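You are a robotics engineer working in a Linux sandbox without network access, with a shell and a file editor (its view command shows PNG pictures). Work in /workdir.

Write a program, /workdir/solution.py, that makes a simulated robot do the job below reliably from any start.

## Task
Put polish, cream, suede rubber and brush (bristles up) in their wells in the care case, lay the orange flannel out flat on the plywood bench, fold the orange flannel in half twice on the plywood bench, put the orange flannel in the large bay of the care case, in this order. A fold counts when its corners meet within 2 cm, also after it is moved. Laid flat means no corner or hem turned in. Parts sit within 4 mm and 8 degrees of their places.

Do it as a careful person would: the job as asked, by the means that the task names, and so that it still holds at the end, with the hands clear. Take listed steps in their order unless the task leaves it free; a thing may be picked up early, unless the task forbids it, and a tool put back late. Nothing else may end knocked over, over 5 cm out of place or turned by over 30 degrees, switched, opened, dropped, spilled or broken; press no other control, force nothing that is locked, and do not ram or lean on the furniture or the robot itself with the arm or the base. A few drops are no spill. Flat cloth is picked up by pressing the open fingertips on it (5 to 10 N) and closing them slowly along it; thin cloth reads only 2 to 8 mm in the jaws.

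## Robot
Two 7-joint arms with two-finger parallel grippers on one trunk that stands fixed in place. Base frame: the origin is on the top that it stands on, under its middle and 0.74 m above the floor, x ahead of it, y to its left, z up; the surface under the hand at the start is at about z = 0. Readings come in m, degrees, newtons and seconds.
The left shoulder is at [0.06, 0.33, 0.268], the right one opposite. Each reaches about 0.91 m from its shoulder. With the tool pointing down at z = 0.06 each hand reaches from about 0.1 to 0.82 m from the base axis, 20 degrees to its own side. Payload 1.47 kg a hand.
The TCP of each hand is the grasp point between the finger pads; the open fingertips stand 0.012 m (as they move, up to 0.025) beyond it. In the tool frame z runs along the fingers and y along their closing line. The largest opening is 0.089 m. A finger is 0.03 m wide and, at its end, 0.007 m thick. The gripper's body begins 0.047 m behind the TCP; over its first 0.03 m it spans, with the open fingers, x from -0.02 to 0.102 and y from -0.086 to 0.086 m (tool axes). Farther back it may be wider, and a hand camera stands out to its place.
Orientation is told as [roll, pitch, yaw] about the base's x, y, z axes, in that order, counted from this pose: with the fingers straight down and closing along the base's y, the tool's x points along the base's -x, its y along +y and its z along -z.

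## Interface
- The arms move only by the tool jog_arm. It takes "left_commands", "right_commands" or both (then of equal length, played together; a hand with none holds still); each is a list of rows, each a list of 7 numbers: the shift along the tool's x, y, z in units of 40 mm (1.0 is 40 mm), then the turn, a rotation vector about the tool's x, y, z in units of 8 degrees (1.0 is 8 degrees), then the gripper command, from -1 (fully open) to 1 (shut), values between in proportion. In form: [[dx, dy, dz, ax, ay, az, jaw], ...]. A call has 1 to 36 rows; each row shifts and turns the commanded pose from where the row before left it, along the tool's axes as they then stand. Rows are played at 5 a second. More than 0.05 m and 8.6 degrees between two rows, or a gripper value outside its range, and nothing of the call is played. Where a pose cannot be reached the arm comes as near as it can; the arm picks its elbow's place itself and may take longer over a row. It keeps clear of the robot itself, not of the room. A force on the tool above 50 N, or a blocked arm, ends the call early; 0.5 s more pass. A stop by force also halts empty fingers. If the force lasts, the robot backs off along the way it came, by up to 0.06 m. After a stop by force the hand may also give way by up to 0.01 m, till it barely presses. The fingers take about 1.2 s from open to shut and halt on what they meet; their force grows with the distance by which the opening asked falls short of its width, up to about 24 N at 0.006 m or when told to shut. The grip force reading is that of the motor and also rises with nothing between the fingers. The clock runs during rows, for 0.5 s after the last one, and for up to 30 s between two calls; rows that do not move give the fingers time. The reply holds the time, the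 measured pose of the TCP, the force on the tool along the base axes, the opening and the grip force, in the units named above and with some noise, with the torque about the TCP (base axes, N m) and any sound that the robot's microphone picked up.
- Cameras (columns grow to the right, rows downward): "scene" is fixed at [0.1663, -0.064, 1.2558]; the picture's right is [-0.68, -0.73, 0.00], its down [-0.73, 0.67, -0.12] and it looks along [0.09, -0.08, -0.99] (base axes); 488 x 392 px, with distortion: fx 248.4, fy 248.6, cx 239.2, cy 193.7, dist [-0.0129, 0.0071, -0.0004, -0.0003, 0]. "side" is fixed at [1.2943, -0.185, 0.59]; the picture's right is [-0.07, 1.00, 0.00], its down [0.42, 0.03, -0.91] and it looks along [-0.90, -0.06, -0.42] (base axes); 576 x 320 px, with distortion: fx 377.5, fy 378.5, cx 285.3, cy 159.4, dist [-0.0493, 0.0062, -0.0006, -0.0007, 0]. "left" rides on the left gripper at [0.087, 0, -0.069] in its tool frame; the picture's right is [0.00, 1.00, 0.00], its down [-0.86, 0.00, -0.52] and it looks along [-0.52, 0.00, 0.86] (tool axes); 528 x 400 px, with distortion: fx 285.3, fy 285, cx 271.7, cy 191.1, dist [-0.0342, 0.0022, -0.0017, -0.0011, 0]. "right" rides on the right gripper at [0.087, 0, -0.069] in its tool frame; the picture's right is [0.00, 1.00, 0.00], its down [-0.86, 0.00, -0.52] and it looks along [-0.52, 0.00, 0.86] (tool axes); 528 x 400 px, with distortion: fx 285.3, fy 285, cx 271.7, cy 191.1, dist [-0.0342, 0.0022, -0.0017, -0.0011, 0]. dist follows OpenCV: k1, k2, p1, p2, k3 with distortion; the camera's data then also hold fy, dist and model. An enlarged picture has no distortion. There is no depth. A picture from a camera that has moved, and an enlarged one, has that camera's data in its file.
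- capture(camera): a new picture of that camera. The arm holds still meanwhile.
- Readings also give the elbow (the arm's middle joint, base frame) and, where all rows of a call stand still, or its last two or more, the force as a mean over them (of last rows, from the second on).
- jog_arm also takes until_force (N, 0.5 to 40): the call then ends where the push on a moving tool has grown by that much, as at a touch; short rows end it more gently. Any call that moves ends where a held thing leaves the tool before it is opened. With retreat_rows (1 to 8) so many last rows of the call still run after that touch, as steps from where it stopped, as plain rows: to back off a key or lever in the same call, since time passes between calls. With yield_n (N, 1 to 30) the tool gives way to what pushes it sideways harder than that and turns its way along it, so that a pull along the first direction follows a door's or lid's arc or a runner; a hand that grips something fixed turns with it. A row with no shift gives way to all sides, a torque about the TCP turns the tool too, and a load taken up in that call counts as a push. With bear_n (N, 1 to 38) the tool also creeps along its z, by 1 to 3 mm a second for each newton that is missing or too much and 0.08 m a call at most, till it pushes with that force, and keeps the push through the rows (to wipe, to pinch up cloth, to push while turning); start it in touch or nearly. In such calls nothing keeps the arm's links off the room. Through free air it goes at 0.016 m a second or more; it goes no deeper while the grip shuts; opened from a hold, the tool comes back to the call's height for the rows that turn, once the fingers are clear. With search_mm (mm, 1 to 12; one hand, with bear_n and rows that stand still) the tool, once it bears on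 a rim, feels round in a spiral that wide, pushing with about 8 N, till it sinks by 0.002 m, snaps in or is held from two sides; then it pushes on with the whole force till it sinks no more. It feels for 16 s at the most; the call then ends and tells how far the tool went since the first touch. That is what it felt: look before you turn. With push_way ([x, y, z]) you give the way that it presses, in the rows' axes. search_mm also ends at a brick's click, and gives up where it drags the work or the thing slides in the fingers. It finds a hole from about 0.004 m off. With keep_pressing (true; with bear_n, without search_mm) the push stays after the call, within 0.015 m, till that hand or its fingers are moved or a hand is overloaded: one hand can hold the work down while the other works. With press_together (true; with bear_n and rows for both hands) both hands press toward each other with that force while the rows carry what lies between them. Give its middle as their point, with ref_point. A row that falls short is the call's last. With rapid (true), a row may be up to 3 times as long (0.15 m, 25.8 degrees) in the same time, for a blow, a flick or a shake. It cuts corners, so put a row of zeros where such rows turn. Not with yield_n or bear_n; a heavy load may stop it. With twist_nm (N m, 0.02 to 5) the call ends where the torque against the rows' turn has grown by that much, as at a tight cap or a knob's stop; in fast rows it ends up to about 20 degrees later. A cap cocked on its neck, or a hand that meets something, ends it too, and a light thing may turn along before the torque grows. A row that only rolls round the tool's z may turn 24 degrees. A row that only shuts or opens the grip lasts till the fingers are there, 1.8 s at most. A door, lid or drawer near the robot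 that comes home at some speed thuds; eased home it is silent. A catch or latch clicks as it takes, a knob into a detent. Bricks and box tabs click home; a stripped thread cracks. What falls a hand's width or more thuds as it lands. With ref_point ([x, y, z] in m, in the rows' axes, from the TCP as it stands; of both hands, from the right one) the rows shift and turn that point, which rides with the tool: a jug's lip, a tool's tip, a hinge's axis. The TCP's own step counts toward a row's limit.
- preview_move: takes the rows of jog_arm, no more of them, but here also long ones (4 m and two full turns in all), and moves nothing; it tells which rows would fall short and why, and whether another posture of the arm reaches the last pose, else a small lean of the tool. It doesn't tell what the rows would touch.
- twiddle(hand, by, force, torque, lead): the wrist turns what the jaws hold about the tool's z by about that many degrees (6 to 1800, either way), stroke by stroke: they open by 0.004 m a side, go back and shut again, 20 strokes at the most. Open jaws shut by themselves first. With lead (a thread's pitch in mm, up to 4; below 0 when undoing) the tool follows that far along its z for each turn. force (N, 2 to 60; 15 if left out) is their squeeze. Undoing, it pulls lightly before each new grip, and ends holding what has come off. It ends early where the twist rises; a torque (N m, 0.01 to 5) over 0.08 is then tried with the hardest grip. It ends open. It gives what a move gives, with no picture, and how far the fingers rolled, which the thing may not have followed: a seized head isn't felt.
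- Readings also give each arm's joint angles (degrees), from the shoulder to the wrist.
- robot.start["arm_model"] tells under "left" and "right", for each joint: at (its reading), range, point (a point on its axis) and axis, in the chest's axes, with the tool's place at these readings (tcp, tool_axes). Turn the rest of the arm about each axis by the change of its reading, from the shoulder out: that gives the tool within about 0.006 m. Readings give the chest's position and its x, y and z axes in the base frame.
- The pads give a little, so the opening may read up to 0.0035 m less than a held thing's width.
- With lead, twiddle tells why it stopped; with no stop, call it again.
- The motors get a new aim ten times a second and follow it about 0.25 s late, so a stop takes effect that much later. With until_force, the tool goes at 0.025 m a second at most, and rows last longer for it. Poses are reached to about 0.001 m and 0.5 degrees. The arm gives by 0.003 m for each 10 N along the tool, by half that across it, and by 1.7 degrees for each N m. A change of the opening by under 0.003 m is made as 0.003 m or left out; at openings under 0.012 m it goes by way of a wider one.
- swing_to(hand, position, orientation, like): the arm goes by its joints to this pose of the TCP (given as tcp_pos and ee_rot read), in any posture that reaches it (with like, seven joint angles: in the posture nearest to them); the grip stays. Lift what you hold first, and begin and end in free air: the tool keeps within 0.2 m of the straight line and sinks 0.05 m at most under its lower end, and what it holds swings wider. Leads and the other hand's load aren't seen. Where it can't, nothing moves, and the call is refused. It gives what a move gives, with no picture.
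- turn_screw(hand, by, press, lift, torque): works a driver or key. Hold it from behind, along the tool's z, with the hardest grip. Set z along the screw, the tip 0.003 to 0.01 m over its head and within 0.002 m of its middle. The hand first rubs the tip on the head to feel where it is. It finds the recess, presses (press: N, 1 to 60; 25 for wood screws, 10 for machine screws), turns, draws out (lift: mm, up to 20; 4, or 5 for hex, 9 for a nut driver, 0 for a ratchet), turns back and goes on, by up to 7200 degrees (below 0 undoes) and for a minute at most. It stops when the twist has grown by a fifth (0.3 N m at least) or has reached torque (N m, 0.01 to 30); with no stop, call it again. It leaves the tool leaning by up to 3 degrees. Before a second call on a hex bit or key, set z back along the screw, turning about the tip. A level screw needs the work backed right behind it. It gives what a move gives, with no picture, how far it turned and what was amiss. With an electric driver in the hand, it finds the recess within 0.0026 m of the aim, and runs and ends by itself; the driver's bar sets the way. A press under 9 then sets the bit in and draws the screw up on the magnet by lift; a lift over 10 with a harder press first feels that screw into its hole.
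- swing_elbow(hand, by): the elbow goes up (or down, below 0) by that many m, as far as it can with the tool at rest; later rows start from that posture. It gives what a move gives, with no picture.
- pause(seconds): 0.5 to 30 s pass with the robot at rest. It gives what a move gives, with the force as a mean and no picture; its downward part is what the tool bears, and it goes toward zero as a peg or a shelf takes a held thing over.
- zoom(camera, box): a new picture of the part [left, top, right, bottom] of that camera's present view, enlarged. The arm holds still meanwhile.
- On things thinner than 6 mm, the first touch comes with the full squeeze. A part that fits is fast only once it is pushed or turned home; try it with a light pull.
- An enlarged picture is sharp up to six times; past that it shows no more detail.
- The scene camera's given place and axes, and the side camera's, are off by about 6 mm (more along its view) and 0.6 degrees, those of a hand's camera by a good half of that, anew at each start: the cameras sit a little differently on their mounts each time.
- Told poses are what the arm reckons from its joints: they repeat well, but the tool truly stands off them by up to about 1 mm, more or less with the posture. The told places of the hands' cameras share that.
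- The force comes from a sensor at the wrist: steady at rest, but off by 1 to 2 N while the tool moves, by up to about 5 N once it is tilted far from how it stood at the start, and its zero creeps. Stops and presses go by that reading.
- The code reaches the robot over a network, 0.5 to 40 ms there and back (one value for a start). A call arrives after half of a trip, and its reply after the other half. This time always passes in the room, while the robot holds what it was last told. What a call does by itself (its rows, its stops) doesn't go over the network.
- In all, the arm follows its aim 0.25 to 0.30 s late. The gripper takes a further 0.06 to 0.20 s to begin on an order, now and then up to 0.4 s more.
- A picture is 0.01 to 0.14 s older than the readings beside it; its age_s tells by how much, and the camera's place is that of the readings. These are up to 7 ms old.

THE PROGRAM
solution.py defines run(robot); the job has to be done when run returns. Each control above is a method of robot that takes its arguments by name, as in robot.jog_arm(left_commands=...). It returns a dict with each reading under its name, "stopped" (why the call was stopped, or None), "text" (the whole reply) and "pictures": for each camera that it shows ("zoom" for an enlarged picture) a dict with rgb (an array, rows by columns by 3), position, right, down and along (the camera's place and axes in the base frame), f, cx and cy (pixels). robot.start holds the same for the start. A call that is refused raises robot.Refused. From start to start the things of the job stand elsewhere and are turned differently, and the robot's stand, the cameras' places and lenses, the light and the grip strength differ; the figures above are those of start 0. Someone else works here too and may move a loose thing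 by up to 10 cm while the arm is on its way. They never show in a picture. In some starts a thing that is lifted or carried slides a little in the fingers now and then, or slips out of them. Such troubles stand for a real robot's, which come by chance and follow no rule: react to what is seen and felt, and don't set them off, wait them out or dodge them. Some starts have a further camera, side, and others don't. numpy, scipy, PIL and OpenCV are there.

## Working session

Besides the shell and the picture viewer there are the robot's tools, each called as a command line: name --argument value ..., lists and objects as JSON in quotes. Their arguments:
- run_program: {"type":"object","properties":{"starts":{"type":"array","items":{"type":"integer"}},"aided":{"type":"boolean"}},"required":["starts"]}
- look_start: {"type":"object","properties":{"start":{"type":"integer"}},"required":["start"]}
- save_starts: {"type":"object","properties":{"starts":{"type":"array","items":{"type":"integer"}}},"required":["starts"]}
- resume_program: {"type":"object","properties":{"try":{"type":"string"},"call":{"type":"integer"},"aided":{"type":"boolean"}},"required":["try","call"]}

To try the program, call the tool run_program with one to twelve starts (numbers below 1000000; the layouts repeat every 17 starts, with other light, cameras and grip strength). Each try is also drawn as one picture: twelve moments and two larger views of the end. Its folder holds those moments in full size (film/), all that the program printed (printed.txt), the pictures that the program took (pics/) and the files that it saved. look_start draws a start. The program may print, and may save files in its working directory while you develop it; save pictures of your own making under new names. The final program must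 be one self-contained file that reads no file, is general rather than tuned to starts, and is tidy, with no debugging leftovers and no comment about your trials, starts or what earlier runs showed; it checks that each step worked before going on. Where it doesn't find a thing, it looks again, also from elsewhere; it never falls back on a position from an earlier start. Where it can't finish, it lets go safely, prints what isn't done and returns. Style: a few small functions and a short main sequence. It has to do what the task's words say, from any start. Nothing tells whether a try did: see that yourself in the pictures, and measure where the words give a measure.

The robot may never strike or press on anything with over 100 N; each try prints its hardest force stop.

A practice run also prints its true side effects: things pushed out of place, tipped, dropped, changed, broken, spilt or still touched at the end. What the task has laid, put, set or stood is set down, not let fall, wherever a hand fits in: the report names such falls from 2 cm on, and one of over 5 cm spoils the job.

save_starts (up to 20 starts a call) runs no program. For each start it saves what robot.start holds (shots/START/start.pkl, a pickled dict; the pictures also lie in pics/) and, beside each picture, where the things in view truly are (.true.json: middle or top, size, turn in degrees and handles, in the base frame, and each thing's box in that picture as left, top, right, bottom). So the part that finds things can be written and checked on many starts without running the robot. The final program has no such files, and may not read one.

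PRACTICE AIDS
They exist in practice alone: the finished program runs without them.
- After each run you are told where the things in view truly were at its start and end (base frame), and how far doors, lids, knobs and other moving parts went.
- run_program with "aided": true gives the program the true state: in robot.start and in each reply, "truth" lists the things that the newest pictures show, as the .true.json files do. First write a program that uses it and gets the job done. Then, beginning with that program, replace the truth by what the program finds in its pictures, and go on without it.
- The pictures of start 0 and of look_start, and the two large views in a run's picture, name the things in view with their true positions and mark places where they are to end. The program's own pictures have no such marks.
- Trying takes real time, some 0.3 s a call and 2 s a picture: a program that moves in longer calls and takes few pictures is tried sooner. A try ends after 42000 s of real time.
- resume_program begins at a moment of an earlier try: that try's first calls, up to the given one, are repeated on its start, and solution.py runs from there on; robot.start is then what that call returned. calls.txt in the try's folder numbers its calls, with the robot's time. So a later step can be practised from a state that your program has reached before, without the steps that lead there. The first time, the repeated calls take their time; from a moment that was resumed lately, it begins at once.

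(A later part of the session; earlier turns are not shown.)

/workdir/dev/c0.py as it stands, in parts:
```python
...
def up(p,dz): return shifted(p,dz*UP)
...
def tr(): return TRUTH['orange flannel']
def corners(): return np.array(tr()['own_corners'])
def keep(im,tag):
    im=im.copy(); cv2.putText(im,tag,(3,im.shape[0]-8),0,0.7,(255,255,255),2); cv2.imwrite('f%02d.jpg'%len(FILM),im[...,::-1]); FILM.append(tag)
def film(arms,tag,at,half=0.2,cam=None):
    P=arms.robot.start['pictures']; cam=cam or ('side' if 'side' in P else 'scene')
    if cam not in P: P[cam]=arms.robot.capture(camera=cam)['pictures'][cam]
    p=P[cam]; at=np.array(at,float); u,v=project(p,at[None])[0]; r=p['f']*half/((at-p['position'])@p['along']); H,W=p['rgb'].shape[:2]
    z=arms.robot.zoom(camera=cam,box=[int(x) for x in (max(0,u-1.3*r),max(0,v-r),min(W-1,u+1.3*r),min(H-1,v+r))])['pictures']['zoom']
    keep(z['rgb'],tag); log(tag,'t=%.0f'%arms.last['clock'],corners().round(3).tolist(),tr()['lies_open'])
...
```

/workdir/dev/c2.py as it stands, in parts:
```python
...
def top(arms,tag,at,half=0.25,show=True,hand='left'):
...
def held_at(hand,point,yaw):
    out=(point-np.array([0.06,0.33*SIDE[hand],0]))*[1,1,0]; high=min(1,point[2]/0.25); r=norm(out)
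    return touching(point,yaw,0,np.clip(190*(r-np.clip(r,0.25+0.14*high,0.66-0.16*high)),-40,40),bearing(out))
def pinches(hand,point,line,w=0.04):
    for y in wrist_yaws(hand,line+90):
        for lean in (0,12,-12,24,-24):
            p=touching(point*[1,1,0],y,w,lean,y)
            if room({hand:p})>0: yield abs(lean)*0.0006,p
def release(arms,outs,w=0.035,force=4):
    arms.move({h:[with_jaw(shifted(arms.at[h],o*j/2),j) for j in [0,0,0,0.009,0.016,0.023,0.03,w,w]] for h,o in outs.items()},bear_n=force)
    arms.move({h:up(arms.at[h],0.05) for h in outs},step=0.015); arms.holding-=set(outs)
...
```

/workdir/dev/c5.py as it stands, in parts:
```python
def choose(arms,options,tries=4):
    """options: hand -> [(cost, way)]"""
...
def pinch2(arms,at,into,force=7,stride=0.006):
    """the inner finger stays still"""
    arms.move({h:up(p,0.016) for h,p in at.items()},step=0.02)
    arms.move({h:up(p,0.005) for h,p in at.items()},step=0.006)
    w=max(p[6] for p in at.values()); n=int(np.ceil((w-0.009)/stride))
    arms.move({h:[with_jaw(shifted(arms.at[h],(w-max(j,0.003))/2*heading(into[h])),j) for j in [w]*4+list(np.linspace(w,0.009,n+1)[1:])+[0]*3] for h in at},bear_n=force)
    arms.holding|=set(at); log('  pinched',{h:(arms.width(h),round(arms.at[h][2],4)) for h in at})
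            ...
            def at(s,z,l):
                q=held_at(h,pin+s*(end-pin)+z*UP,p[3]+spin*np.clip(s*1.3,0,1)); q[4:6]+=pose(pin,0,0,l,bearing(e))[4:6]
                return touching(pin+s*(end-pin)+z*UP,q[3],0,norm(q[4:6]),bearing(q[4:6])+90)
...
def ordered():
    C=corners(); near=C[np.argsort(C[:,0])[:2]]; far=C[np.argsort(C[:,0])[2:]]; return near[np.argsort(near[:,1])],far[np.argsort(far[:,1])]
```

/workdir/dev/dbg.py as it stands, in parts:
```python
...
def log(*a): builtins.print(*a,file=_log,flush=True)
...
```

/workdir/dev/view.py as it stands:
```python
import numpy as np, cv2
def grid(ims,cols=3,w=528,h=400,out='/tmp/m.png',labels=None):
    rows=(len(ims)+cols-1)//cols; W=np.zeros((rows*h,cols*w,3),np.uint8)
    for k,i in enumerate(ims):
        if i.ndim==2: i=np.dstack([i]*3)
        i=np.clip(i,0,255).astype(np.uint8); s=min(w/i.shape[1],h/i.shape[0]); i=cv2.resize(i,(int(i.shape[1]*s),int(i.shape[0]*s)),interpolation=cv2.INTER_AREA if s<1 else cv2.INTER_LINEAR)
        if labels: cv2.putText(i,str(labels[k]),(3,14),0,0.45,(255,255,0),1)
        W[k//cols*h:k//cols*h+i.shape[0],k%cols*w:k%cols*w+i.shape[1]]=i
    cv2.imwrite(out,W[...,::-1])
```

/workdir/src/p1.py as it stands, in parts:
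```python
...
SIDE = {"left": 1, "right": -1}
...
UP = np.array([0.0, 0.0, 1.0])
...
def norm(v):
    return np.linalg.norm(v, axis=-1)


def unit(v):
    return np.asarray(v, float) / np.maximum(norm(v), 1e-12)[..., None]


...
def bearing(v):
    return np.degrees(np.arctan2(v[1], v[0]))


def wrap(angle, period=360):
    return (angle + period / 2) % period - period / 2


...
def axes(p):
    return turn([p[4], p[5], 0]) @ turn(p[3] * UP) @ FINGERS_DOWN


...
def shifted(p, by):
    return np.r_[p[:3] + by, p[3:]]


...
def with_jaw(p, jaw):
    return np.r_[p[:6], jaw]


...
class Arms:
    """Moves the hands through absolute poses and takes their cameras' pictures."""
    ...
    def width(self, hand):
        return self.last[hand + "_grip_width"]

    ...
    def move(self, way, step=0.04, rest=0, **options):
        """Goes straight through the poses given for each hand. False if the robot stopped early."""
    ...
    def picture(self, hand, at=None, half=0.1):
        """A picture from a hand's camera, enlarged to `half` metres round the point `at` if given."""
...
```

```bash
cd /workdir; cat dev/c4.py dev/c5.py dev/c1.py dev/dbg.py dev/mk.sh dev/cs.sh dev/off.py dev/ed.py
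```

```text
def finger_at(point,yaw,jaw,lean,toward,side):
    """Pose with the face corner of the finger on the `side` (+1: toward) at point."""
    p=touching(point,yaw,jaw,lean,toward); y=axes(p)[:,1]; y=y*np.sign(y@heading(toward))
    return shifted(p,-side*y*jaw/2)
def torque(arms,h): return np.array(arms.last[h+'_wrist_torque'])
def edge_pinch(arms,hand,hem,inward,yaw,depth,clear,thick,force=7,stride=0.005):
    w=depth+clear; pin=hem*[1,1,0]+depth*heading(inward)+thick*UP
    at=lambda j,dz=0: finger_at(pin+dz*UP,yaw,j,np.degrees(np.arcsin(min(0.2,(thick-0.0005)/(j+0.004)))),inward,1)
    assert arms.travel({hand:at(w,0.04)})
    arms.move({hand:at(w,0.014)},step=0.02); arms.move({hand:at(w,0.003)},step=0.006)
    arms.move({hand:[arms.at[hand]]*4},bear_n=force); dz=arms.at[hand][2]-at(w)[2]
    log('  pressed dz %.4f'%dz,arms.force(hand),torque(arms,hand),arms.width(hand))
    n=int(np.ceil((w-0.009)/stride)); J=list(np.linspace(w,0.009,n+1))
    arms.move({hand:[at(w,dz)]*2+[at(j,dz) for j in J]+[with_jaw(at(0.005,dz),0)]*3},bear_n=force)
    log('  pinched',arms.width(hand),arms.at[hand],arms.force(hand),torque(arms,hand)); arms.holding.add(hand)
    return pin
FLIP=[(0.03,0.04,10),(0.25,0.075,0),(0.5,0.09,-10),(0.75,0.06,-15),(0.95,0.025,-10),(1,0.012,0)]
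def flip(arms,hand,pin,end,way,yaw,tag,prof=FLIP,w=0.024):
    P=[touching((pin+(end-pin)*s)*[1,1,0]+z*UP,yaw,0,l,way) for s,z,l in prof]; mid=(pin+end)/2+0.03*UP
    assert arms.can_go({hand:P})
    arms.move({hand:P[:1]},step=0.01,rest=2); film(arms,tag+' lift %.1f'%(arms.width(hand)*1e3),pin+0.02*UP,0.08,'side')
    arms.move({hand:P[1:]},step=0.012,rest=2); film(arms,tag+' down',end+0.02*UP,0.06,'side')
    arms.move({hand:[with_jaw(shifted(P[-1],j/2*heading(way)),j) for j in (0.008,0.016,w)]},rest=2); film(arms,tag+' open',end+0.02*UP,0.06,'side')
    arms.move({hand:shifted(arms.at[hand],0.015*heading(way))},step=0.006,rest=2); film(arms,tag+' comb',end+0.02*UP,0.06,'side')
    q=shifted(arms.at[hand],0.02*heading(way)+0.003*UP)
    arms.move({hand:[q,up(q,0.04)]},step=0.008,rest=2); film(arms,tag+' off',mid-0.02*UP,0.12,'side'); arms.holding.discard(hand)
def hem_now(arms,x,view):
    C=corners(); lo=C[np.argsort(C[:,1])[:2]]; lo=lo[np.argsort(lo[:,0])]; return lo
def eprobe(arms,tag,hem,inward,depth,clear=0.008,thick=0.0012,stride=0.005,yaw=None,hand='left'):
    yaw=yaw or min(wrist_yaws(hand,inward+90),key=lambda y:abs(y-180*SIDE[hand]))
    pin=edge_pinch(arms,hand,hem,inward,yaw,depth,clear,thick,stride=stride); w0=arms.width(hand); q=arms.at[hand]
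    arms.move({hand:up(q,0.03)},step=0.01,rest=2); film(arms,'%s %.1f %.1f'%(tag,w0*1e3,arms.width(hand)*1e3),pin+0.03*UP,0.04,'side')
    arms.move({hand:up(q,0.002)},step=0.01); q=arms.at[hand]
    arms.move({hand:[with_jaw(shifted(q,-j/2*heading(inward)),j) for j in (0.008,0.016,0.024,0.032,0.04)]},rest=2)
    arms.move({hand:up(arms.at[hand],0.04)},step=0.015); arms.holding.discard(hand)
def slide(arms,moves,force=3,step=0.004):
    """moves: hand -> (from, to)"""
    opts={h:[[up(p,0.1),p,shifted(p,(b-a)*[1,1,0])] for y in wrist_yaws(h,0,90) for l in (0,15,30) for p in [touching(a*[1,1,0],y,0,l,bearing(a-np.array([0.06,0.33*SIDE[h],0])))] if room({h:p})>0] for h,(a,b) in moves.items()}
    plans=[dict(zip(opts,c)) for c in itertools.product(*opts.values())]
    plans.sort(key=lambda wy:-min(0.02,room({h:w[1] for h,w in wy.items()}))+sum(0.0006*norm(w[1][4:6])+0.00002*abs(w[1][3]-arms.at[h][3]) for h,w in wy.items()))
    wy=next(wy for wy in plans[:5] if arms.travel({h:up(w[1],0.04) for h,w in wy.items()}))
    arms.move({h:up(w[1],0.015) for h,w in wy.items()},step=0.02); arms.move({h:up(w[1],0.005) for h,w in wy.items()},step=0.006)
    arms.move({h:arms.at[h] for h in wy},rest=3,bear_n=force); log('  pressed',[(arms.at[h][2].round(4),arms.force(h)) for h in wy])
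    arms.move({h:np.r_[w[2][:2],arms.at[h][2:]] for h,w in wy.items()},step=step,rest=2,bear_n=force)
    log('  slid',[((arms.at[h]-w[2])[:3].round(4),arms.force(h)) for h,w in wy.items()])
    arms.move({h:up(arms.at[h],0.04) for h in wy},step=0.015)
def sprobe(arms,tag,c,line,w=0.04,force=7,stride=0.007,lift=0.04,hand='left',cam='right'):
    y=min(wrist_yaws(hand,line+90),key=lambda y:abs(y-180*SIDE[hand]))
    p=touching(np.r_[c[:2],0.0012],y,w); assert arms.travel({hand:up(p,0.04)})
    pinch(arms,{hand:p},force,stride); w0=arms.width(hand); q=arms.at[hand]
    arms.move({hand:up(q,lift)},step=0.01,rest=3); w1=arms.width(hand)
    if cam=='side': film(arms,'%s %.1f %.1f'%(tag,w0*1e3,w1*1e3),[c[0],c[1],0.025],0.05,'side')
    else: keep(arms.picture(cam,np.r_[c[:2],0.025],0.05)['rgb'],'%s %.1f %.1f'%(tag,w0*1e3,w1*1e3))
    log('PROBE',tag,w0,w1,corners().round(3).tolist())
    arms.move({hand:up(q,0.003)},step=0.01); q=arms.at[hand]
    arms.move({hand:[with_jaw(q,j) for j in [0,0,0]+list(np.linspace(0.009,w+0.006,6))+[w+0.006]]},bear_n=4)
    arms.move({hand:up(arms.at[hand],0.04)},step=0.015)
def shove(arms,a,b,yaw,spin=0,w=0.07,force=4,hand='left'):
    p=touching(a*[1,1,0],yaw,w); q=touching(b*[1,1,0],yaw+spin,w); assert arms.travel({hand:up(p,0.04)})
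    arms.move({hand:up(p,0.018)},step=0.02); arms.move({hand:up(p,0.007)},step=0.006)
    arms.move({hand:arms.at[hand]},rest=3,bear_n=force); q[2]=arms.at[hand][2]
    arms.move({hand:q},step=0.008,rest=2,bear_n=force); log('  shoved',(arms.at[hand]-q)[:4],arms.force(hand))
    arms.move({hand:up(arms.at[hand],0.04)},step=0.015)
def touch_edge(arms,at,out,z,yaw,lean=50,hand='left'):
    f=lambda o,z,j:finger_at(at+o*heading(out)+z*UP,yaw,j,lean,out+180,-1)
    log('  posture',posture(hand,f(0.03,z,0.06))[0].round(),arm_balls(hand,f(0.03,z,0.06))[1]); assert arms.travel({hand:f(0.03,0.1,0.06)}) and arms.can_go({hand:[f(0.03,z,0.06),f(-0.02,z,0.06)]})
    arms.move({hand:f(0.03,0.03,0.06)}); assert arms.move({hand:f(0.03,z,0.06)},until_force=5)
    arms.move({hand:f(-0.02,z,0.06)},until_force=3,step=0.004); o=(arms.at[hand]-f(0,z,0.06))[:3]@heading(out); log('  edge at',o,arms.force(hand))
    arms.move({hand:[f(0.03,z,0.06),f(0.03,0.1,0.06)]}); return at+o*heading(out)
def face_grip(arms,at,out,tag,yaw,lean=50,hand='left'):
    f=lambda o,z,j:finger_at(at+o*heading(out)+z*UP,yaw,j,lean,out+180,-1)
    wy=[f(0.035,0.1,0.06),f(0.035,-0.032,0.06),f(0,-0.032,0.06),f(0,-0.012,0.04),f(0,-0.001,0.02),f(0,0,0.009),f(0,0,0)]
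    assert arms.travel({hand:wy[0]}) and arms.can_go({hand:wy[1:]})
    assert arms.move({hand:wy[1]},step=0.02); assert arms.move({hand:wy[2]},step=0.012,rest=2); film(arms,tag+' in',at,0.06,'side')
    assert arms.move({hand:wy[3:]},step=0.006,rest=5); film(arms,tag+' shut %.1f'%(arms.width(hand)*1e3),at,0.06,'side'); log('  grip',arms.force(hand),arms.last[hand+'_joint angles'])
    arms.holding.add(hand)
FLIP2=[(0.02,0.03,45),(0.2,0.075,25),(0.5,0.10,0),(0.75,0.065,-20),(0.95,0.025,-25),(1,0.012,-25)]
def choose(arms,options,tries=4):
    """options: hand -> [(cost, way)]"""
    plans=[]
    for combo in itertools.product(*options.values()):
        wy={h:o[1] for h,o in zip(options,combo)}; plans.append((min(0.02,way_room(wy,2))-sum(o[0] for o in combo),wy))
    for m,wy in sorted(plans,key=lambda p:-p[0])[:tries]:
        if m>-0.015 and arms.travel({h:w[0] for h,w in wy.items() if h not in arms.holding}) and arms.can_go({h:w[1:] for h,w in wy.items()}):
            log('  plan %.3f'%m,{h:w[1][3:6].round().tolist() for h,w in wy.items()}); return wy
    log('  no plan',sorted([round(p[0],3) for p in plans])[::-1][:4])
def pinch2(arms,at,into,force=7,stride=0.006):
    """the inner finger stays still"""
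    arms.move({h:up(p,0.016) for h,p in at.items()},step=0.02)
    arms.move({h:up(p,0.005) for h,p in at.items()},step=0.006)
    w=max(p[6] for p in at.values()); n=int(np.ceil((w-0.009)/stride))
    arms.move({h:[with_jaw(shifted(arms.at[h],(w-max(j,0.003))/2*heading(into[h])),j) for j in [w]*4+list(np.linspace(w,0.009,n+1)[1:])+[0]*3] for h in at},bear_n=force)
    arms.holding|=set(at); log('  pinched',{h:(arms.width(h),round(arms.at[h][2],4)) for h in at})
FL1=[(0.02,0.03,0),(0.2,0.07,0),(0.5,0.10,0),(0.75,0.062,0),(0.93,0.025,0),(1,0.009,0)]
def flip_options(pairs,diag,w,depth,a,prof):
    mid=np.mean([c for c,t in pairs.values()],0); opts={}; into={}; out={}
    for h,(c,t) in pairs.items():
        c,t=c*[1,1,0],t*[1,1,0]; u=unit(t-c); v=unit((mid-c)*[1,1,0]); v=unit(v-v@u*u)
        d,e=(unit(u+v),unit(v-u)) if diag else (u,-u); side=0 if diag else a*v
        pin,end=c+depth*d+side,t+depth*e+side; into[h]=bearing(d); out[h]=-e; spin=wrap(bearing(-e)-bearing(d))
        opts[h]=[]
        for cost,p in pinches(h,pin-w/2*d,into[h],w):
            def at(s,z,l):
                q=held_at(h,pin+s*(end-pin)+z*UP,p[3]+spin*np.clip(s*1.3,0,1)); q[4:6]+=pose(pin,0,0,l,bearing(e))[4:6]
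                return touching(pin+s*(end-pin)+z*UP,q[3],0,norm(q[4:6]),bearing(q[4:6])+90)
            opts[h].append((cost,[up(p,0.06),p,*[at(*k) for k in prof]]))
    return opts,into,out,mid
def flip1(arms,pairs,diag,w,depth,a,tag,prof=FL1,comb=0.03):
    opts,into,out,mid=flip_options(pairs,diag,w,depth,a,prof)
    wy=choose(arms,opts); pinch2(arms,{h:x[1] for h,x in wy.items()},into); c=np.mean([t for c,t in pairs.values()],0)
    arms.move({h:x[2:5] for h,x in wy.items()},step=0.012,rest=2); film(arms,tag+' apex',(mid+c)/2+0.04*UP,0.14,'side')
    arms.move({h:x[5:] for h,x in wy.items()},step=0.012,rest=2); film(arms,tag+' down',c,0.14,'side')
    arms.move({h:[with_jaw(shifted(x[-1],j/2*axes(x[-1])[:,1]*np.sign(axes(x[-1])[:,1]@out[h])+j*0.1*UP),j) for j in (0.008,0.016,0.024,0.032)] for h,x in wy.items()},rest=2); log(' open',corners().round(3).tolist())
    arms.move({h:[shifted(arms.at[h],comb*out[h]),shifted(arms.at[h],(comb+0.01)*out[h]+0.04*UP)] for h in wy},step=0.008,rest=2); film(arms,tag+' off',c,0.14,'side'); arms.holding.clear()
def ordered():
    C=corners(); near=C[np.argsort(C[:,0])[:2]]; far=C[np.argsort(C[:,0])[2:]]; return near[np.argsort(near[:,1])],far[np.argsort(far[:,1])]
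def run(robot):
    arms=Arms(robot); case=np.array([0.442,-0.16]); view=np.array([0.40,case[1]+0.37,0])
    arms.robot.capture(camera='scene'); N,F=ordered(); log(N,F)
    flip1(arms,{'right':(F[0],N[0]),'left':(F[1],N[1])},False,0.034,0.040,0.02,'hem')
    C,T=top(arms,'end',view-[0.05,0,0],0.18); log(C,gaps())
import builtins, pickle
np.set_printoptions(precision=4, suppress=True, linewidth=200)
_log=open('log.txt','w')
def log(*a): builtins.print(*a,file=_log,flush=True)
TRUTH={}
class Spy:
    def __init__(s,r):
        s.r=r; s.start=r.start; s.Refused=r.Refused; s.clock=0; TRUTH.update({t['name']:t for t in r.start.get('truth',[])})
    def __getattr__(s,n):
        def f(**kw):
            o=getattr(s.r,n)(**kw); TRUTH.update({t['name']:t for t in o.get('truth',[])}); s.clock=o.get('clock',s.clock)
            if o.get('stopped') and 'until_force' not in kw and 'search_mm' not in kw: log('  STOP t',s.clock,o['stopped'][:100],n,{k:v for k,v in kw.items() if 'commands' not in k},[o[h+'_joint angles'] for h in SIDE])
            if n=='swing_to' and np.abs(np.array(o[kw['hand']+'_joint angles'])-kw['like']).max()>15: log('  POSTURE',kw['hand'],np.round(kw['position'],2),np.round(kw['like']),o[kw['hand']+'_joint angles'])
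            return o
        return f
_move=Arms.move
def _m(s,way,*a,**kw):
    ok=_move(s,way,*a,**kw)
    for h,w in way.items():
        e=s.at[h]-np.atleast_2d(w)[-1]
        if ok and 'bear_n' not in kw and (norm(e[:3])>0.007 or norm(e[3:6])>2.5): log('  SHORT t',s.last['clock'],h,np.atleast_2d(w)[-1],e,s.last[h+'_joint angles'],s.last[h+'_ft_force'],s.last['text'][:200].split('clock')[0])
    return ok
Arms.move=_m
def traced(name,fmt):
    f=globals()[name]
    def g(*a,**k):
        r=f(*a,**k)
        try: log(name,'t=%.0f'%(ARMS[0].last['clock']),fmt(r,*a))
        except Exception as e: log(name,'fmt error',repr(e))
        return r
    globals()[name]=g
ARMS=[]
_init=Arms.__init__
def _i(s,r): _init(s,Spy(r)); ARMS.append(s)
Arms.__init__=_i
TN={'polish':'red polish tin','cream':'blue cream jar','rubber':'grey suede rubber','brush':'shoe brush'}
_on=outline_near
NF=[0]
def outline_near(name,picture,place,within):
    r=_on(name,picture,place,within)
    if r is None: NF[0]+=1; log('  no outline',name,NF[0]); pickle.dump((name,picture,place),open('fail%d.pkl'%NF[0],'wb'))
    return r
_tr=Arms.travel
def _t(s,goals,*a):
    r=_tr(s,goals,*a)
    if not r: log('  no travel t',s.last['clock'],{h:p[:6].round(2).tolist() for h,p in goals.items()})
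    return r
Arms.travel=_t
def terr(n,m):
    t=TRUTH.get(TN[n]); return ((m-t['centre'])*1e3).round(1).tolist()+[t['tilt']] if t else None
_feel=Arms.feel
def _f(s,h,*a): z=s.at[h].copy(); _feel(s,h,*a); log('  feel',((s.at[h]-z)[:3]*1e3).round(1),s.last['text'][:160].split('clock')[0].strip())
Arms.feel=_f
traced('measure_part',lambda r,a,n,p,c:(n,r and (r[0].round(3).tolist(),round(tilt(r[1][:,2])),terr(n,r[0]))))
traced('approach',lambda r,a,n,pl:'%s %s %s of %d'%(r[0],r[1][:6].round(2).tolist(),r[2][3:6].round(0),len(pl)))
traced('still_there',lambda r,p,n,pt:bool(r))
traced('case_still_at',lambda r,p,c:(r,r or pickle.dump((p,c),open('case%.0f.pkl'%ARMS[0].last['clock'],'wb'))))
traced('pick',lambda r,a,h,g,w:(r,a.width(h)))
_bo=back_off
def back_off(arms,hand,jaw): log('  release at',arms.at[hand][:3],arms.force(hand),arms.width(hand)); _bo(arms,hand,jaw)
#!/bin/bash
cd /workdir; cat src/p*.py dev/dbg.py "$@" > solution.py; python -c "import ast;ast.parse(open('solution.py').read())"
#!/bin/bash
# cs.sh RUN cols width : logs and montage of a cloth run
cd /workdir; for d in runs/$1_start*; do echo "== ${d##*_}"; sed 's/np.float64//g; s/np.int64//g' $d/log.txt | grep -v -E "${4:-^zzz}" | cut -c1-200; done
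python - <<PY
import sys,glob,cv2; sys.path.insert(0,'dev')
from view import grid
F=sorted(glob.glob('runs/$1_start*/f[0-9]*.jpg')); grid([cv2.imread(f)[...,::-1] for f in F],$2,$3,int($3*0.62),labels=[f.split('_')[1][5:] for f in F])
PY
import os,sys,pickle,glob,json,time
sys.path.insert(0,'/workdir/dev')
from view import grid
for _f in sorted(glob.glob('/workdir/src/p*.py')): exec(open(_f).read())
np.set_printoptions(precision=3, suppress=True, linewidth=200)
def loadpic(f):
    j=json.load(open(f[:-4]+'.json')); p={k:(np.array(v) if isinstance(v,list) else v) for k,v in j.items()}; p['rgb']=cv2.imread(f)[...,::-1].copy(); p['cast']=np.zeros(3); return p
def sub(f,a,b):
    f='/workdir/'+f; s=open(f).read(); assert s.count(a)==1,(f,a,s.count(a)); open(f,'w').write(s.replace(a,b))
def between(f,a,b,new):
    f='/workdir/'+f; s=open(f).read(); i=s.index(a); j=s.index(b,i+1) if b else len(s); open(f,'w').write(s[:i]+new+s[j:])
```

```bash
cd /workdir; cat > dev/c6.py <<'EOF'
ZDOWN=[(0.02,0.29),(0.05,0.265),(0.01,0.235),(-0.04,0.21),(-0.10,0.16),(-0.152,0.097)]
ZBACK=[(-0.075,0.088),(-0.035,0.06),(-0.01,0.025),(0,0.005)]
def zlay(arms,F,N,x0,y0,tag,depth=0.047,a=0.017,w=0.04,force=7,films=True):
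    """F: hand -> corner taken; N: hand -> a point along its side"""
    v={'left':unit((F['right']-F['left'])*[1,1,0])}; v['right']=-v['left']
    u=np.cross(v['right'],-UP); into={h:bearing(u) for h in SIDE}
    pin={h:F[h]*[1,1,0]+depth*u+a*v[h] for h in SIDE}; span=norm(pin['left']-pin['right']); spin=wrap(180-bearing(u))
    opts={h:[(c,[up(p,0.06),p,up(p,0.04),*[held_at(h,np.array([x0+x,y0+SIDE[h]*span/2,z]),p[3]+spin) for x,z in ZDOWN]]) for c,p in pinches(h,pin[h]-w/2*u,into[h],w)] for h in SIDE}
    wy=choose(arms,opts); pinch2(arms,{h:x[1] for h,x in wy.items()},into,force)
    if not all(0.0014<arms.width(h)<0.0036 for h in SIDE):
        release(arms,{h:-u for h in SIDE},w); return False
    arms.move({h:[up(arms.at[h],0.04),x[3]] for h,x in wy.items()},step=0.02,rest=3)
    if films: film(arms,tag+' hang',[x0,y0,0.14],0.18,'side')
    arms.move({h:x[4:] for h,x in wy.items()},step=0.015,rest=2)
    if films: film(arms,tag+' turn',[x0-0.07,y0,0.04],0.13,'side')
    pics={h:arms.picture(h) for h in SIDE}; C=corners(); pickle.dump((pics,tr(),dict(arms.at)),open('turn_%s.pkl'%tag,'wb'))
    low=C[np.argsort(C[:,2])[:2]]; low=dict(zip(SIDE,low[np.argsort(-low[:,1])]*[1,1,0])); log('  low',low,norm(low['left']-low['right']))
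    e=unit(low['left']-low['right']); f=np.cross(e,UP); mid=(low['left']+low['right'])/2
    end={h:mid+SIDE[h]*span/2*e-depth*f for h in SIDE}
    arms.move({h:[held_at(h,end[h]+x*f+z*UP,wy[h][-1][3]+bearing(f)) for x,z in ZBACK] for h in SIDE},step=0.012,rest=2); log('  down',corners().round(3).tolist())
    if films: film(arms,tag+' down',[x0-0.07,y0,0.02],0.13,'side')
    release(arms,{h:f for h in SIDE},w)
    return True
def report(arms,tag,view):
    C,T=top(arms,tag,view,0.18); P=sorted(itertools.combinations(range(4),2),key=lambda p:norm(C[p[0]]-C[p[1]]))[:2]
    log('GAPS',tag,[((C[j]-C[i])*1000).round().tolist() for i,j in P],P); return C,P
EOF
cat > dev/c1.py <<'EOF'
def run(robot):
    arms=Arms(robot); case=np.array([0.442,-0.16]); x0,y0=case[0]+0.07,case[1]+0.36
    arms.robot.capture(camera='scene'); N,F=ordered(); C=corners(); ids=[int(np.argmin(norm(C-f))) for f in F[::-1]]
    for k in range(4):
        C=corners()
        zlay(arms,dict(zip(SIDE,C[ids])),None,x0,y0,'z%d'%k,films=k<2,force=7 if k==0 else 5)
        report(arms,'e%d'%k,np.array([x0-0.07,y0,0]))
EOF
dev/mk.sh dev/c0.py dev/c2.py dev/c3.py dev/c4.py dev/c5.py dev/c6.py dev/c1.py; ls runs | tail -5
```

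```text
034_start0
035_start0
036_start0
037_start0
038_start0
```

resume_program --try "026_start0" --call 64 --aided true

```text
start 0: the program ran to its end; ended at 272 s after 93 calls; force stops 0; side effects: none; picture: runs/039_start0/film.png
truly, at the start (base frame, m): red polish tin middle [0.272, -0.315, 0.025], turned 90.0 degrees; blue cream jar middle [0.285, 0.074, 0.02], turned -176.0 degrees; shoe brush middle [0.247, -0.17, 0.028], turned 169.0 degrees; grey suede rubber middle [0.292, -0.058, 0.024], turned -130.0 degrees; orange flannel middle [0.347, 0.228, 0.019], its own corners [[0.432, 0.246, 0.001], [0.34, 0.307, 0.001], [0.243, 0.209, 0.011], [0.421, 0.149, 0.005]], 28% lying open; plywood bench top [0.202, -0.21, 0.0], turned 90.0 degrees; large bay of the care case top [0.442, -0.233, 0.017], turned 90.0 degrees; wooden care case middle [0.442, -0.16, 0.027], turned 90.0 degrees; care kit board middle [0.387, -0.16, 0.006], turned 90.0 degrees
truly, at the end (base frame, m): red polish tin middle [0.272, -0.316, 0.025], turned 90.0 degrees; blue cream jar middle [0.232, 0.068, 0.02], turned 6.0 degrees; shoe brush middle [0.247, -0.17, 0.028], turned 169.0 degrees; grey suede rubber middle [0.292, -0.059, 0.024], turned -130.0 degrees; orange flannel middle [0.461, 0.163, 0.006], its own corners [[0.54, 0.029, 0.013], [0.492, 0.036, 0.007], [0.49, 0.308, 0.004], [0.532, 0.307, 0.005]], 49% lying open; plywood bench top [0.202, -0.21, 0.0], turned 90.0 degrees; large bay of the care case top [0.442, -0.233, 0.017], turned 90.0 degrees
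truly, parts that move: far heel margin turns from 0 (shut) to 80 (open) degrees: 74.5 at the start, 74.5 to 74.5 on the way, 74.5 at the end; near waist margin turns from 0 (shut) to 80 (open) degrees: 75.9 at the start, 75.9 to 75.9 on the way, 75.9 at the end
```

```bash
cd /workdir; dev/cs.sh 039 4 450
```

```text
== start0
  plan 0.020 {'left': [93.0, 0.0, 0.0], 'right': [-87.0, -0.0, -0.0]}
  pinched {'left': (0.0027, (0.0264)), 'right': (0.0024, (0.0268))}
z0 hang t=147 [[0.516, 0.056, 0.044], [0.544, 0.068, 0.272], [0.538, 0.345, 0.272], [0.533, 0.33, 0.035]] 0.11
z0 turn t=152 [[0.547, 0.045, 0.001], [0.368, 0.054, 0.081], [0.367, 0.344, 0.082], [0.556, 0.326, 0.018]] 0.69
  low {'left': array([0.556, 0.326, 0.   ]), 'right': array([0.547, 0.045, 0.   ])} 0.28114409117034633
  down [[0.565, 0.049, 0.001], [0.513, 0.044, 0.002], [0.522, 0.332, 0.002], [0.556, 0.331, 0.006]]
z0 down t=157 [[0.565, 0.049, 0.001], [0.513, 0.044, 0.002], [0.522, 0.332, 0.002], [0.556, 0.331, 0.006]] 0.52
e0 t=167 z [0.001, 0.003, 0.007, 0.001] 0.52 area 0.59 sides [0.285 0.029 0.282 0.01 ] [(None, 0), (3, 1), (0, 1), (None, 3)]
GAPS e0 [[7.0, 4.0, -6.0], [-29.0, -1.0, 2.0]] [(2, 3), (0, 1)]
  plan 0.020 {'left': [87.0, 0.0, -0.0], 'right': [-273.0, 0.0, -0.0]}
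  pinched {'left': (0.0032, (0.0273)), 'right': (0.0036, (0.0283))}
e1 t=191 z [0.001, 0.002, 0.008, 0.002] 0.52 area 0.58 sides [0.287 0.035 0.286 0.011] [(None, 0), (3, 1), (0, 2), (None, 4)]
GAPS e1 [[8.0, 4.0, -6.0], [-35.0, -2.0, 1.0]] [(2, 3), (0, 1)]
  plan 0.020 {'left': [85.0, 0.0, -0.0], 'right': [-95.0, -0.0, 0.0]}
  pinched {'left': (0.0027, (0.0273)), 'right': (0.0032, (0.0288))}
  low {'left': array([0.546, 0.316, 0.   ]), 'right': array([0.509, 0.031, 0.   ])} 0.2873917187394237
  down [[0.525, 0.031, 0.001], [0.477, 0.044, 0.003], [0.511, 0.321, 0.002], [0.546, 0.316, 0.002]]
e2 t=229 z [0.001, 0.003, 0.006, 0.001] 0.51 area 0.57 sides [0.285 0.026 0.28  0.009] [(3, 1), (None, 1), (0, 2), (None, 2)]
GAPS e2 [[8.0, -1.0, -5.0], [-25.0, 8.0, 2.0]] [(2, 3), (0, 1)]
  plan 0.020 {'left': [82.0, 0.0, -0.0], 'right': [-278.0, 0.0, -0.0]}
  pinched {'left': (0.0032, (0.0273)), 'right': (0.0032, (0.0274))}
  low {'left': array([0.542, 0.303, 0.   ]), 'right': array([0.496, 0.025, 0.   ])} 0.2817800560721074
  down [[0.508, 0.027, 0.015], [0.457, 0.038, 0.006], [0.5, 0.308, 0.001], [0.536, 0.302, 0.01]]
e3 t=272 z [0.013, 0.007, 0.004, 0.005] 0.49 area 0.53 sides [0.278 0.049 0.272 0.042] [(None, 0), (3, 1), (None, 1), (0, 1)]
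GAPS e3 [[42.0, -1.0, 1.0], [-48.0, 7.0, -6.0]] [(2, 3), (0, 1)]
```

View /tmp/m.png

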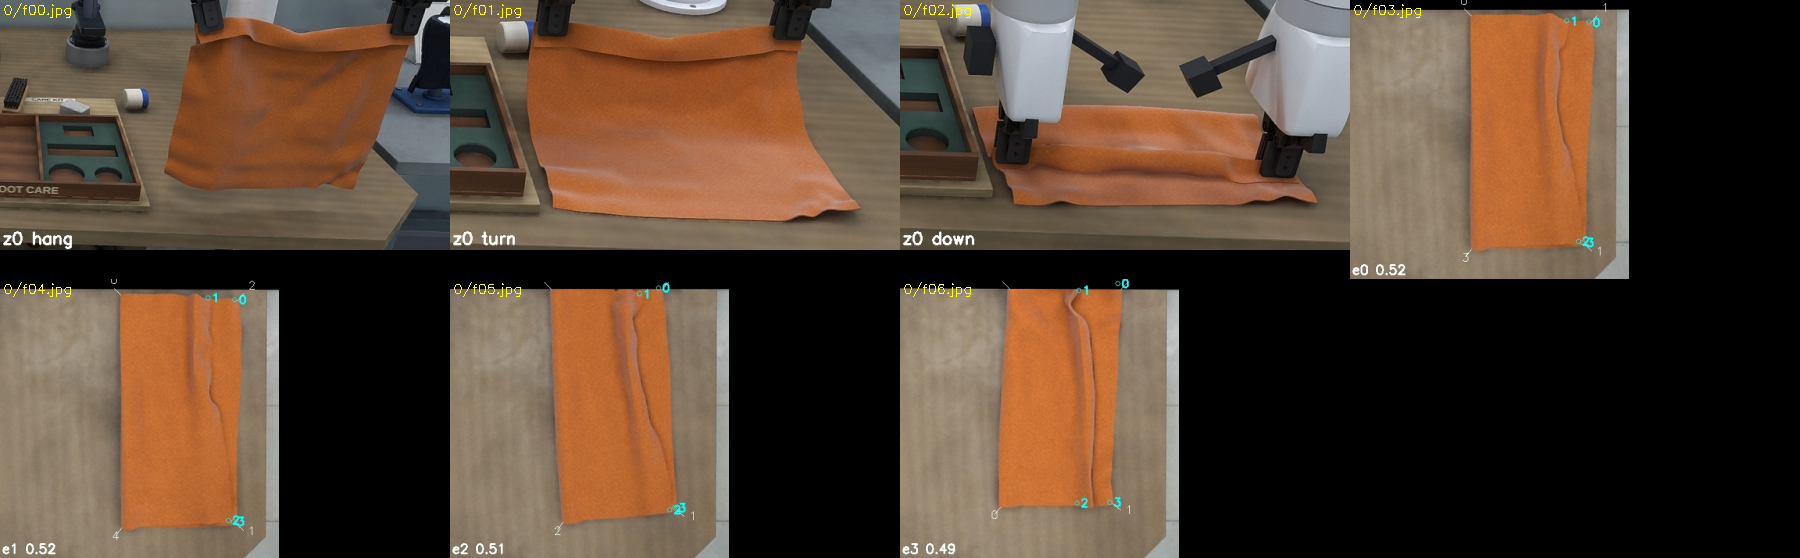

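```bash
cd /workdir; cat > dev/c6.py <<'EOF'
def near_shot(arms,tag,hand='right'):
    keep(arms.picture(hand,arms.at[hand][:3]+axes(arms.at[hand])[:,2]*0.02,0.04)['rgb'],tag)
def zlay(arms,F,x0,y0,tag,depth=0.055,a=0.017,w=0.04,force=7,films=True,over=0.008,rforce=5,extra=0.006):
    v={'left':unit((F['right']-F['left'])*[1,1,0])}; v['right']=-v['left']
    u=np.cross(v['right'],-UP); into={h:bearing(u) for h in SIDE}; L=0.288-depth+0.006
    pin={h:F[h]*[1,1,0]+depth*u+a*v[h] for h in SIDE}; span=norm(pin['left']-pin['right']); spin=wrap(180-bearing(u))
    down=[(0.0,L+0.05),(0.02,L+0.025),(-0.02,L-0.012),(-0.06,L-0.045),(-0.11,L-0.095)]
    opts={h:[(c,[up(p,0.06),p,up(p,0.04),*[held_at(h,np.array([x0+x,y0+SIDE[h]*span/2,z]),p[3]+spin) for x,z in down]]) for c,p in pinches(h,pin[h]-w/2*u,into[h],w)] for h in SIDE}
    wy=choose(arms,opts); pinch2(arms,{h:x[1] for h,x in wy.items()},into,force)
    if not all(0.0014<arms.width(h)<0.0038 for h in SIDE):
        release(arms,{h:-u for h in SIDE},w); return False
    arms.move({h:[up(arms.at[h],0.04),x[3]] for h,x in wy.items()},step=0.02,rest=3)
    arms.move({h:x[4:] for h,x in wy.items()},step=0.015,rest=2)
    pics={h:arms.picture(h) for h in SIDE}; C=corners(); pickle.dump((pics,tr(),dict(arms.at)),open('turn_%s.pkl'%tag,'wb'))
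    low=C[np.argsort(C[:,2])[:2]]; low=dict(zip(SIDE,low[np.argsort(-low[:,1])]*[1,1,0])); log('  low',low,norm(low['left']-low['right']))
    e=unit(low['left']-low['right']); f=np.cross(e,UP); mid=(low['left']+low['right'])/2
    end={h:mid+SIDE[h]*span/2*e-depth*f for h in SIDE}; T=0.144-depth
    back=[(-T-0.006,T+0.004),(-T*0.7,T*0.93),(-T*0.3,T*0.68),(over*0.3,0.036),(over,0.018),(0,0.005)]
    P={h:[held_at(h,end[h]+x*f+z*UP,wy[h][-1][3]+bearing(f)) for x,z in back] for h in SIDE}
    arms.move({h:p[:1] for h,p in P.items()},step=0.012,rest=2); arms.picture('left'); log('  turn',corners().round(3).tolist())
    arms.move({h:p[1:-1] for h,p in P.items()},step=0.012,rest=2)
    if films: near_shot(arms,tag+' over')
    arms.move({h:p[-1:] for h,p in P.items()},step=0.008,rest=2); arms.move({h:arms.at[h] for h in SIDE},rest=2,bear_n=rforce)
    near_shot(arms,tag+' down'); log('  down',corners().round(3).tolist())
    arms.move({h:[with_jaw(shifted(arms.at[h],f*j/2),j) for j in [0,0]+list(np.linspace(0.009,w+extra,7))+[w+extra]] for h in SIDE},bear_n=rforce)
    if films: near_shot(arms,tag+' open')
    arms.move({h:up(arms.at[h],0.05) for h in SIDE},step=0.015); arms.holding.clear()
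    return True
def report(arms,tag,view):
    C,T=top(arms,tag,view,0.18); P=sorted(itertools.combinations(range(4),2),key=lambda p:norm(C[p[0]]-C[p[1]]))[:2]
    log('GAPS',tag,[((C[j]-C[i])*1000).round().tolist() for i,j in P],P); return C,P
EOF
cat > dev/c1.py <<'EOF'
def run(robot):
    arms=Arms(robot); case=np.array([0.442,-0.16]); x0,y0=case[0]+0.07,case[1]+0.36
    arms.robot.capture(camera='scene'); N,F=ordered(); C=corners(); ids=[int(np.argmin(norm(C-f))) for f in F[::-1]]
    for k,kw in enumerate([dict(),dict(),dict(depth=0.062),dict(depth=0.045,w=0.03)]):
        C=corners()
        zlay(arms,dict(zip(SIDE,C[ids])),x0,y0,'z%d'%k,force=7 if k==0 else 5,**kw)
        report(arms,'e%d'%k,np.array([x0-0.07,y0,0]))
EOF
dev/mk.sh dev/c0.py dev/c2.py dev/c3.py dev/c4.py dev/c5.py dev/c6.py dev/c1.py
```

```text
(no output)
```

resume_program --try "026_start0" --call 64 --aided true

```text
start 0: the program ran to its end; ended at 278 s after 118 calls; force stops 0; side effects: none; picture: runs/040_start0/film.png
truly, at the start (base frame, m): red polish tin middle [0.272, -0.315, 0.025], turned 90.0 degrees; blue cream jar middle [0.285, 0.074, 0.02], turned -176.0 degrees; shoe brush middle [0.247, -0.17, 0.028], turned 169.0 degrees; grey suede rubber middle [0.292, -0.058, 0.024], turned -130.0 degrees; orange flannel middle [0.347, 0.228, 0.019], its own corners [[0.432, 0.246, 0.001], [0.34, 0.307, 0.001], [0.243, 0.209, 0.011], [0.421, 0.149, 0.005]], 28% lying open; plywood bench top [0.202, -0.21, 0.0], turned 90.0 degrees; large bay of the care case top [0.442, -0.233, 0.017], turned 90.0 degrees; wooden care case middle [0.442, -0.16, 0.027], turned 90.0 degrees; care kit board middle [0.387, -0.16, 0.006], turned 90.0 degrees
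truly, at the end (base frame, m): red polish tin middle [0.272, -0.315, 0.025], turned 90.0 degrees; blue cream jar middle [0.232, 0.068, 0.02], turned 6.0 degrees; shoe brush middle [0.247, -0.17, 0.028], turned 169.0 degrees; grey suede rubber middle [0.292, -0.058, 0.024], turned -130.0 degrees; orange flannel middle [0.44, 0.196, 0.004], its own corners [[0.485, 0.04, 0.001], [0.478, 0.047, 0.008], [0.528, 0.327, 0.007], [0.532, 0.327, 0.001]], 50% lying open; plywood bench top [0.202, -0.21, 0.0], turned 90.0 degrees; large bay of the care case top [0.442, -0.233, 0.017], turned 90.0 degrees
truly, parts that move: far heel margin turns from 0 (shut) to 80 (open) degrees: 74.5 at the start, 74.5 to 74.5 on the way, 74.5 at the end; near waist margin turns from 0 (shut) to 80 (open) degrees: 75.9 at the start, 75.9 to 75.9 on the way, 75.9 at the end
```

```bash
cd /workdir; dev/cs.sh 040 4 450 'plan'
```

```text
== start0
  pinched {'left': (0.0027, (0.0264)), 'right': (0.0027, (0.0269))}
  low {'left': array([0.535, 0.328, 0.   ]), 'right': array([0.525, 0.047, 0.   ])} 0.28117787964205154
  turn [[0.531, 0.046, 0.001], [0.382, 0.046, 0.079], [0.39, 0.338, 0.078], [0.53, 0.328, 0.018]]
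  down [[0.535, 0.047, 0.001], [0.486, 0.042, 0.003], [0.495, 0.335, 0.002], [0.532, 0.332, 0.008]]
e0 t=169 z [0.001, 0.003, 0.006, 0.001] 0.52 area 0.59 sides [0.286 0.027 0.291 0.012] [(None, 0), (3, 1), (None, 3), (0, 4)]
GAPS e0 [[11.0, 1.0, -5.0], [-26.0, -6.0, 2.0]] [(2, 3), (0, 1)]
  pinched {'left': (0.0048, (0.0276)), 'right': (0.0036, (0.0279))}
e1 t=192 z [0.001, 0.003, 0.008, 0.001] 0.51 area 0.58 sides [0.289 0.024 0.291 0.01 ] [(None, 0), (3, 1), (0, 2), (None, 2)]
GAPS e1 [[7.0, 2.0, -7.0], [-24.0, -4.0, 2.0]] [(2, 3), (0, 1)]
  pinched {'left': (0.0027, (0.0273)), 'right': (0.0032, (0.0278))}
  low {'left': array([0.52 , 0.338, 0.   ]), 'right': array([0.521, 0.048, 0.   ])} 0.29000172413280584
  turn [[0.523, 0.048, 0.001], [0.398, 0.048, 0.073], [0.384, 0.339, 0.061], [0.516, 0.337, 0.001]]
  down [[0.526, 0.046, 0.001], [0.489, 0.048, 0.004], [0.485, 0.335, 0.004], [0.513, 0.339, 0.003]]
e2 t=233 z [0.001, 0.007, 0.006, 0.001] 0.49 area 0.54 sides [0.29  0.018 0.276 0.011] [(0, 1), (None, 2), (3, 4), (None, 4)]
GAPS e2 [[-4.0, 9.0, -5.0], [-16.0, 5.0, 6.0]] [(2, 3), (0, 1)]
  pinched {'left': (0.0024, (0.0275)), 'right': (0.0027, (0.0279))}
  low {'left': array([0.53 , 0.324, 0.   ]), 'right': array([0.477, 0.042, 0.   ])} 0.2869372753756472
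  turn [[0.481, 0.041, 0.001], [0.337, 0.071, 0.088], [0.391, 0.351, 0.089], [0.527, 0.324, 0.002]]
  down [[0.48, 0.041, 0.001], [0.449, 0.051, 0.006], [0.5, 0.331, 0.002], [0.529, 0.326, 0.002]]
e3 t=278 z [0.001, 0.008, 0.007, 0.001] 0.5 area 0.56 sides [0.291 0.012 0.284 0.007] [(0, 0), (None, 1), (3, 1), (None, 1)]
GAPS e3 [[4.0, 0.0, -6.0], [-7.0, 7.0, 7.0]] [(2, 3), (0, 1)]
```

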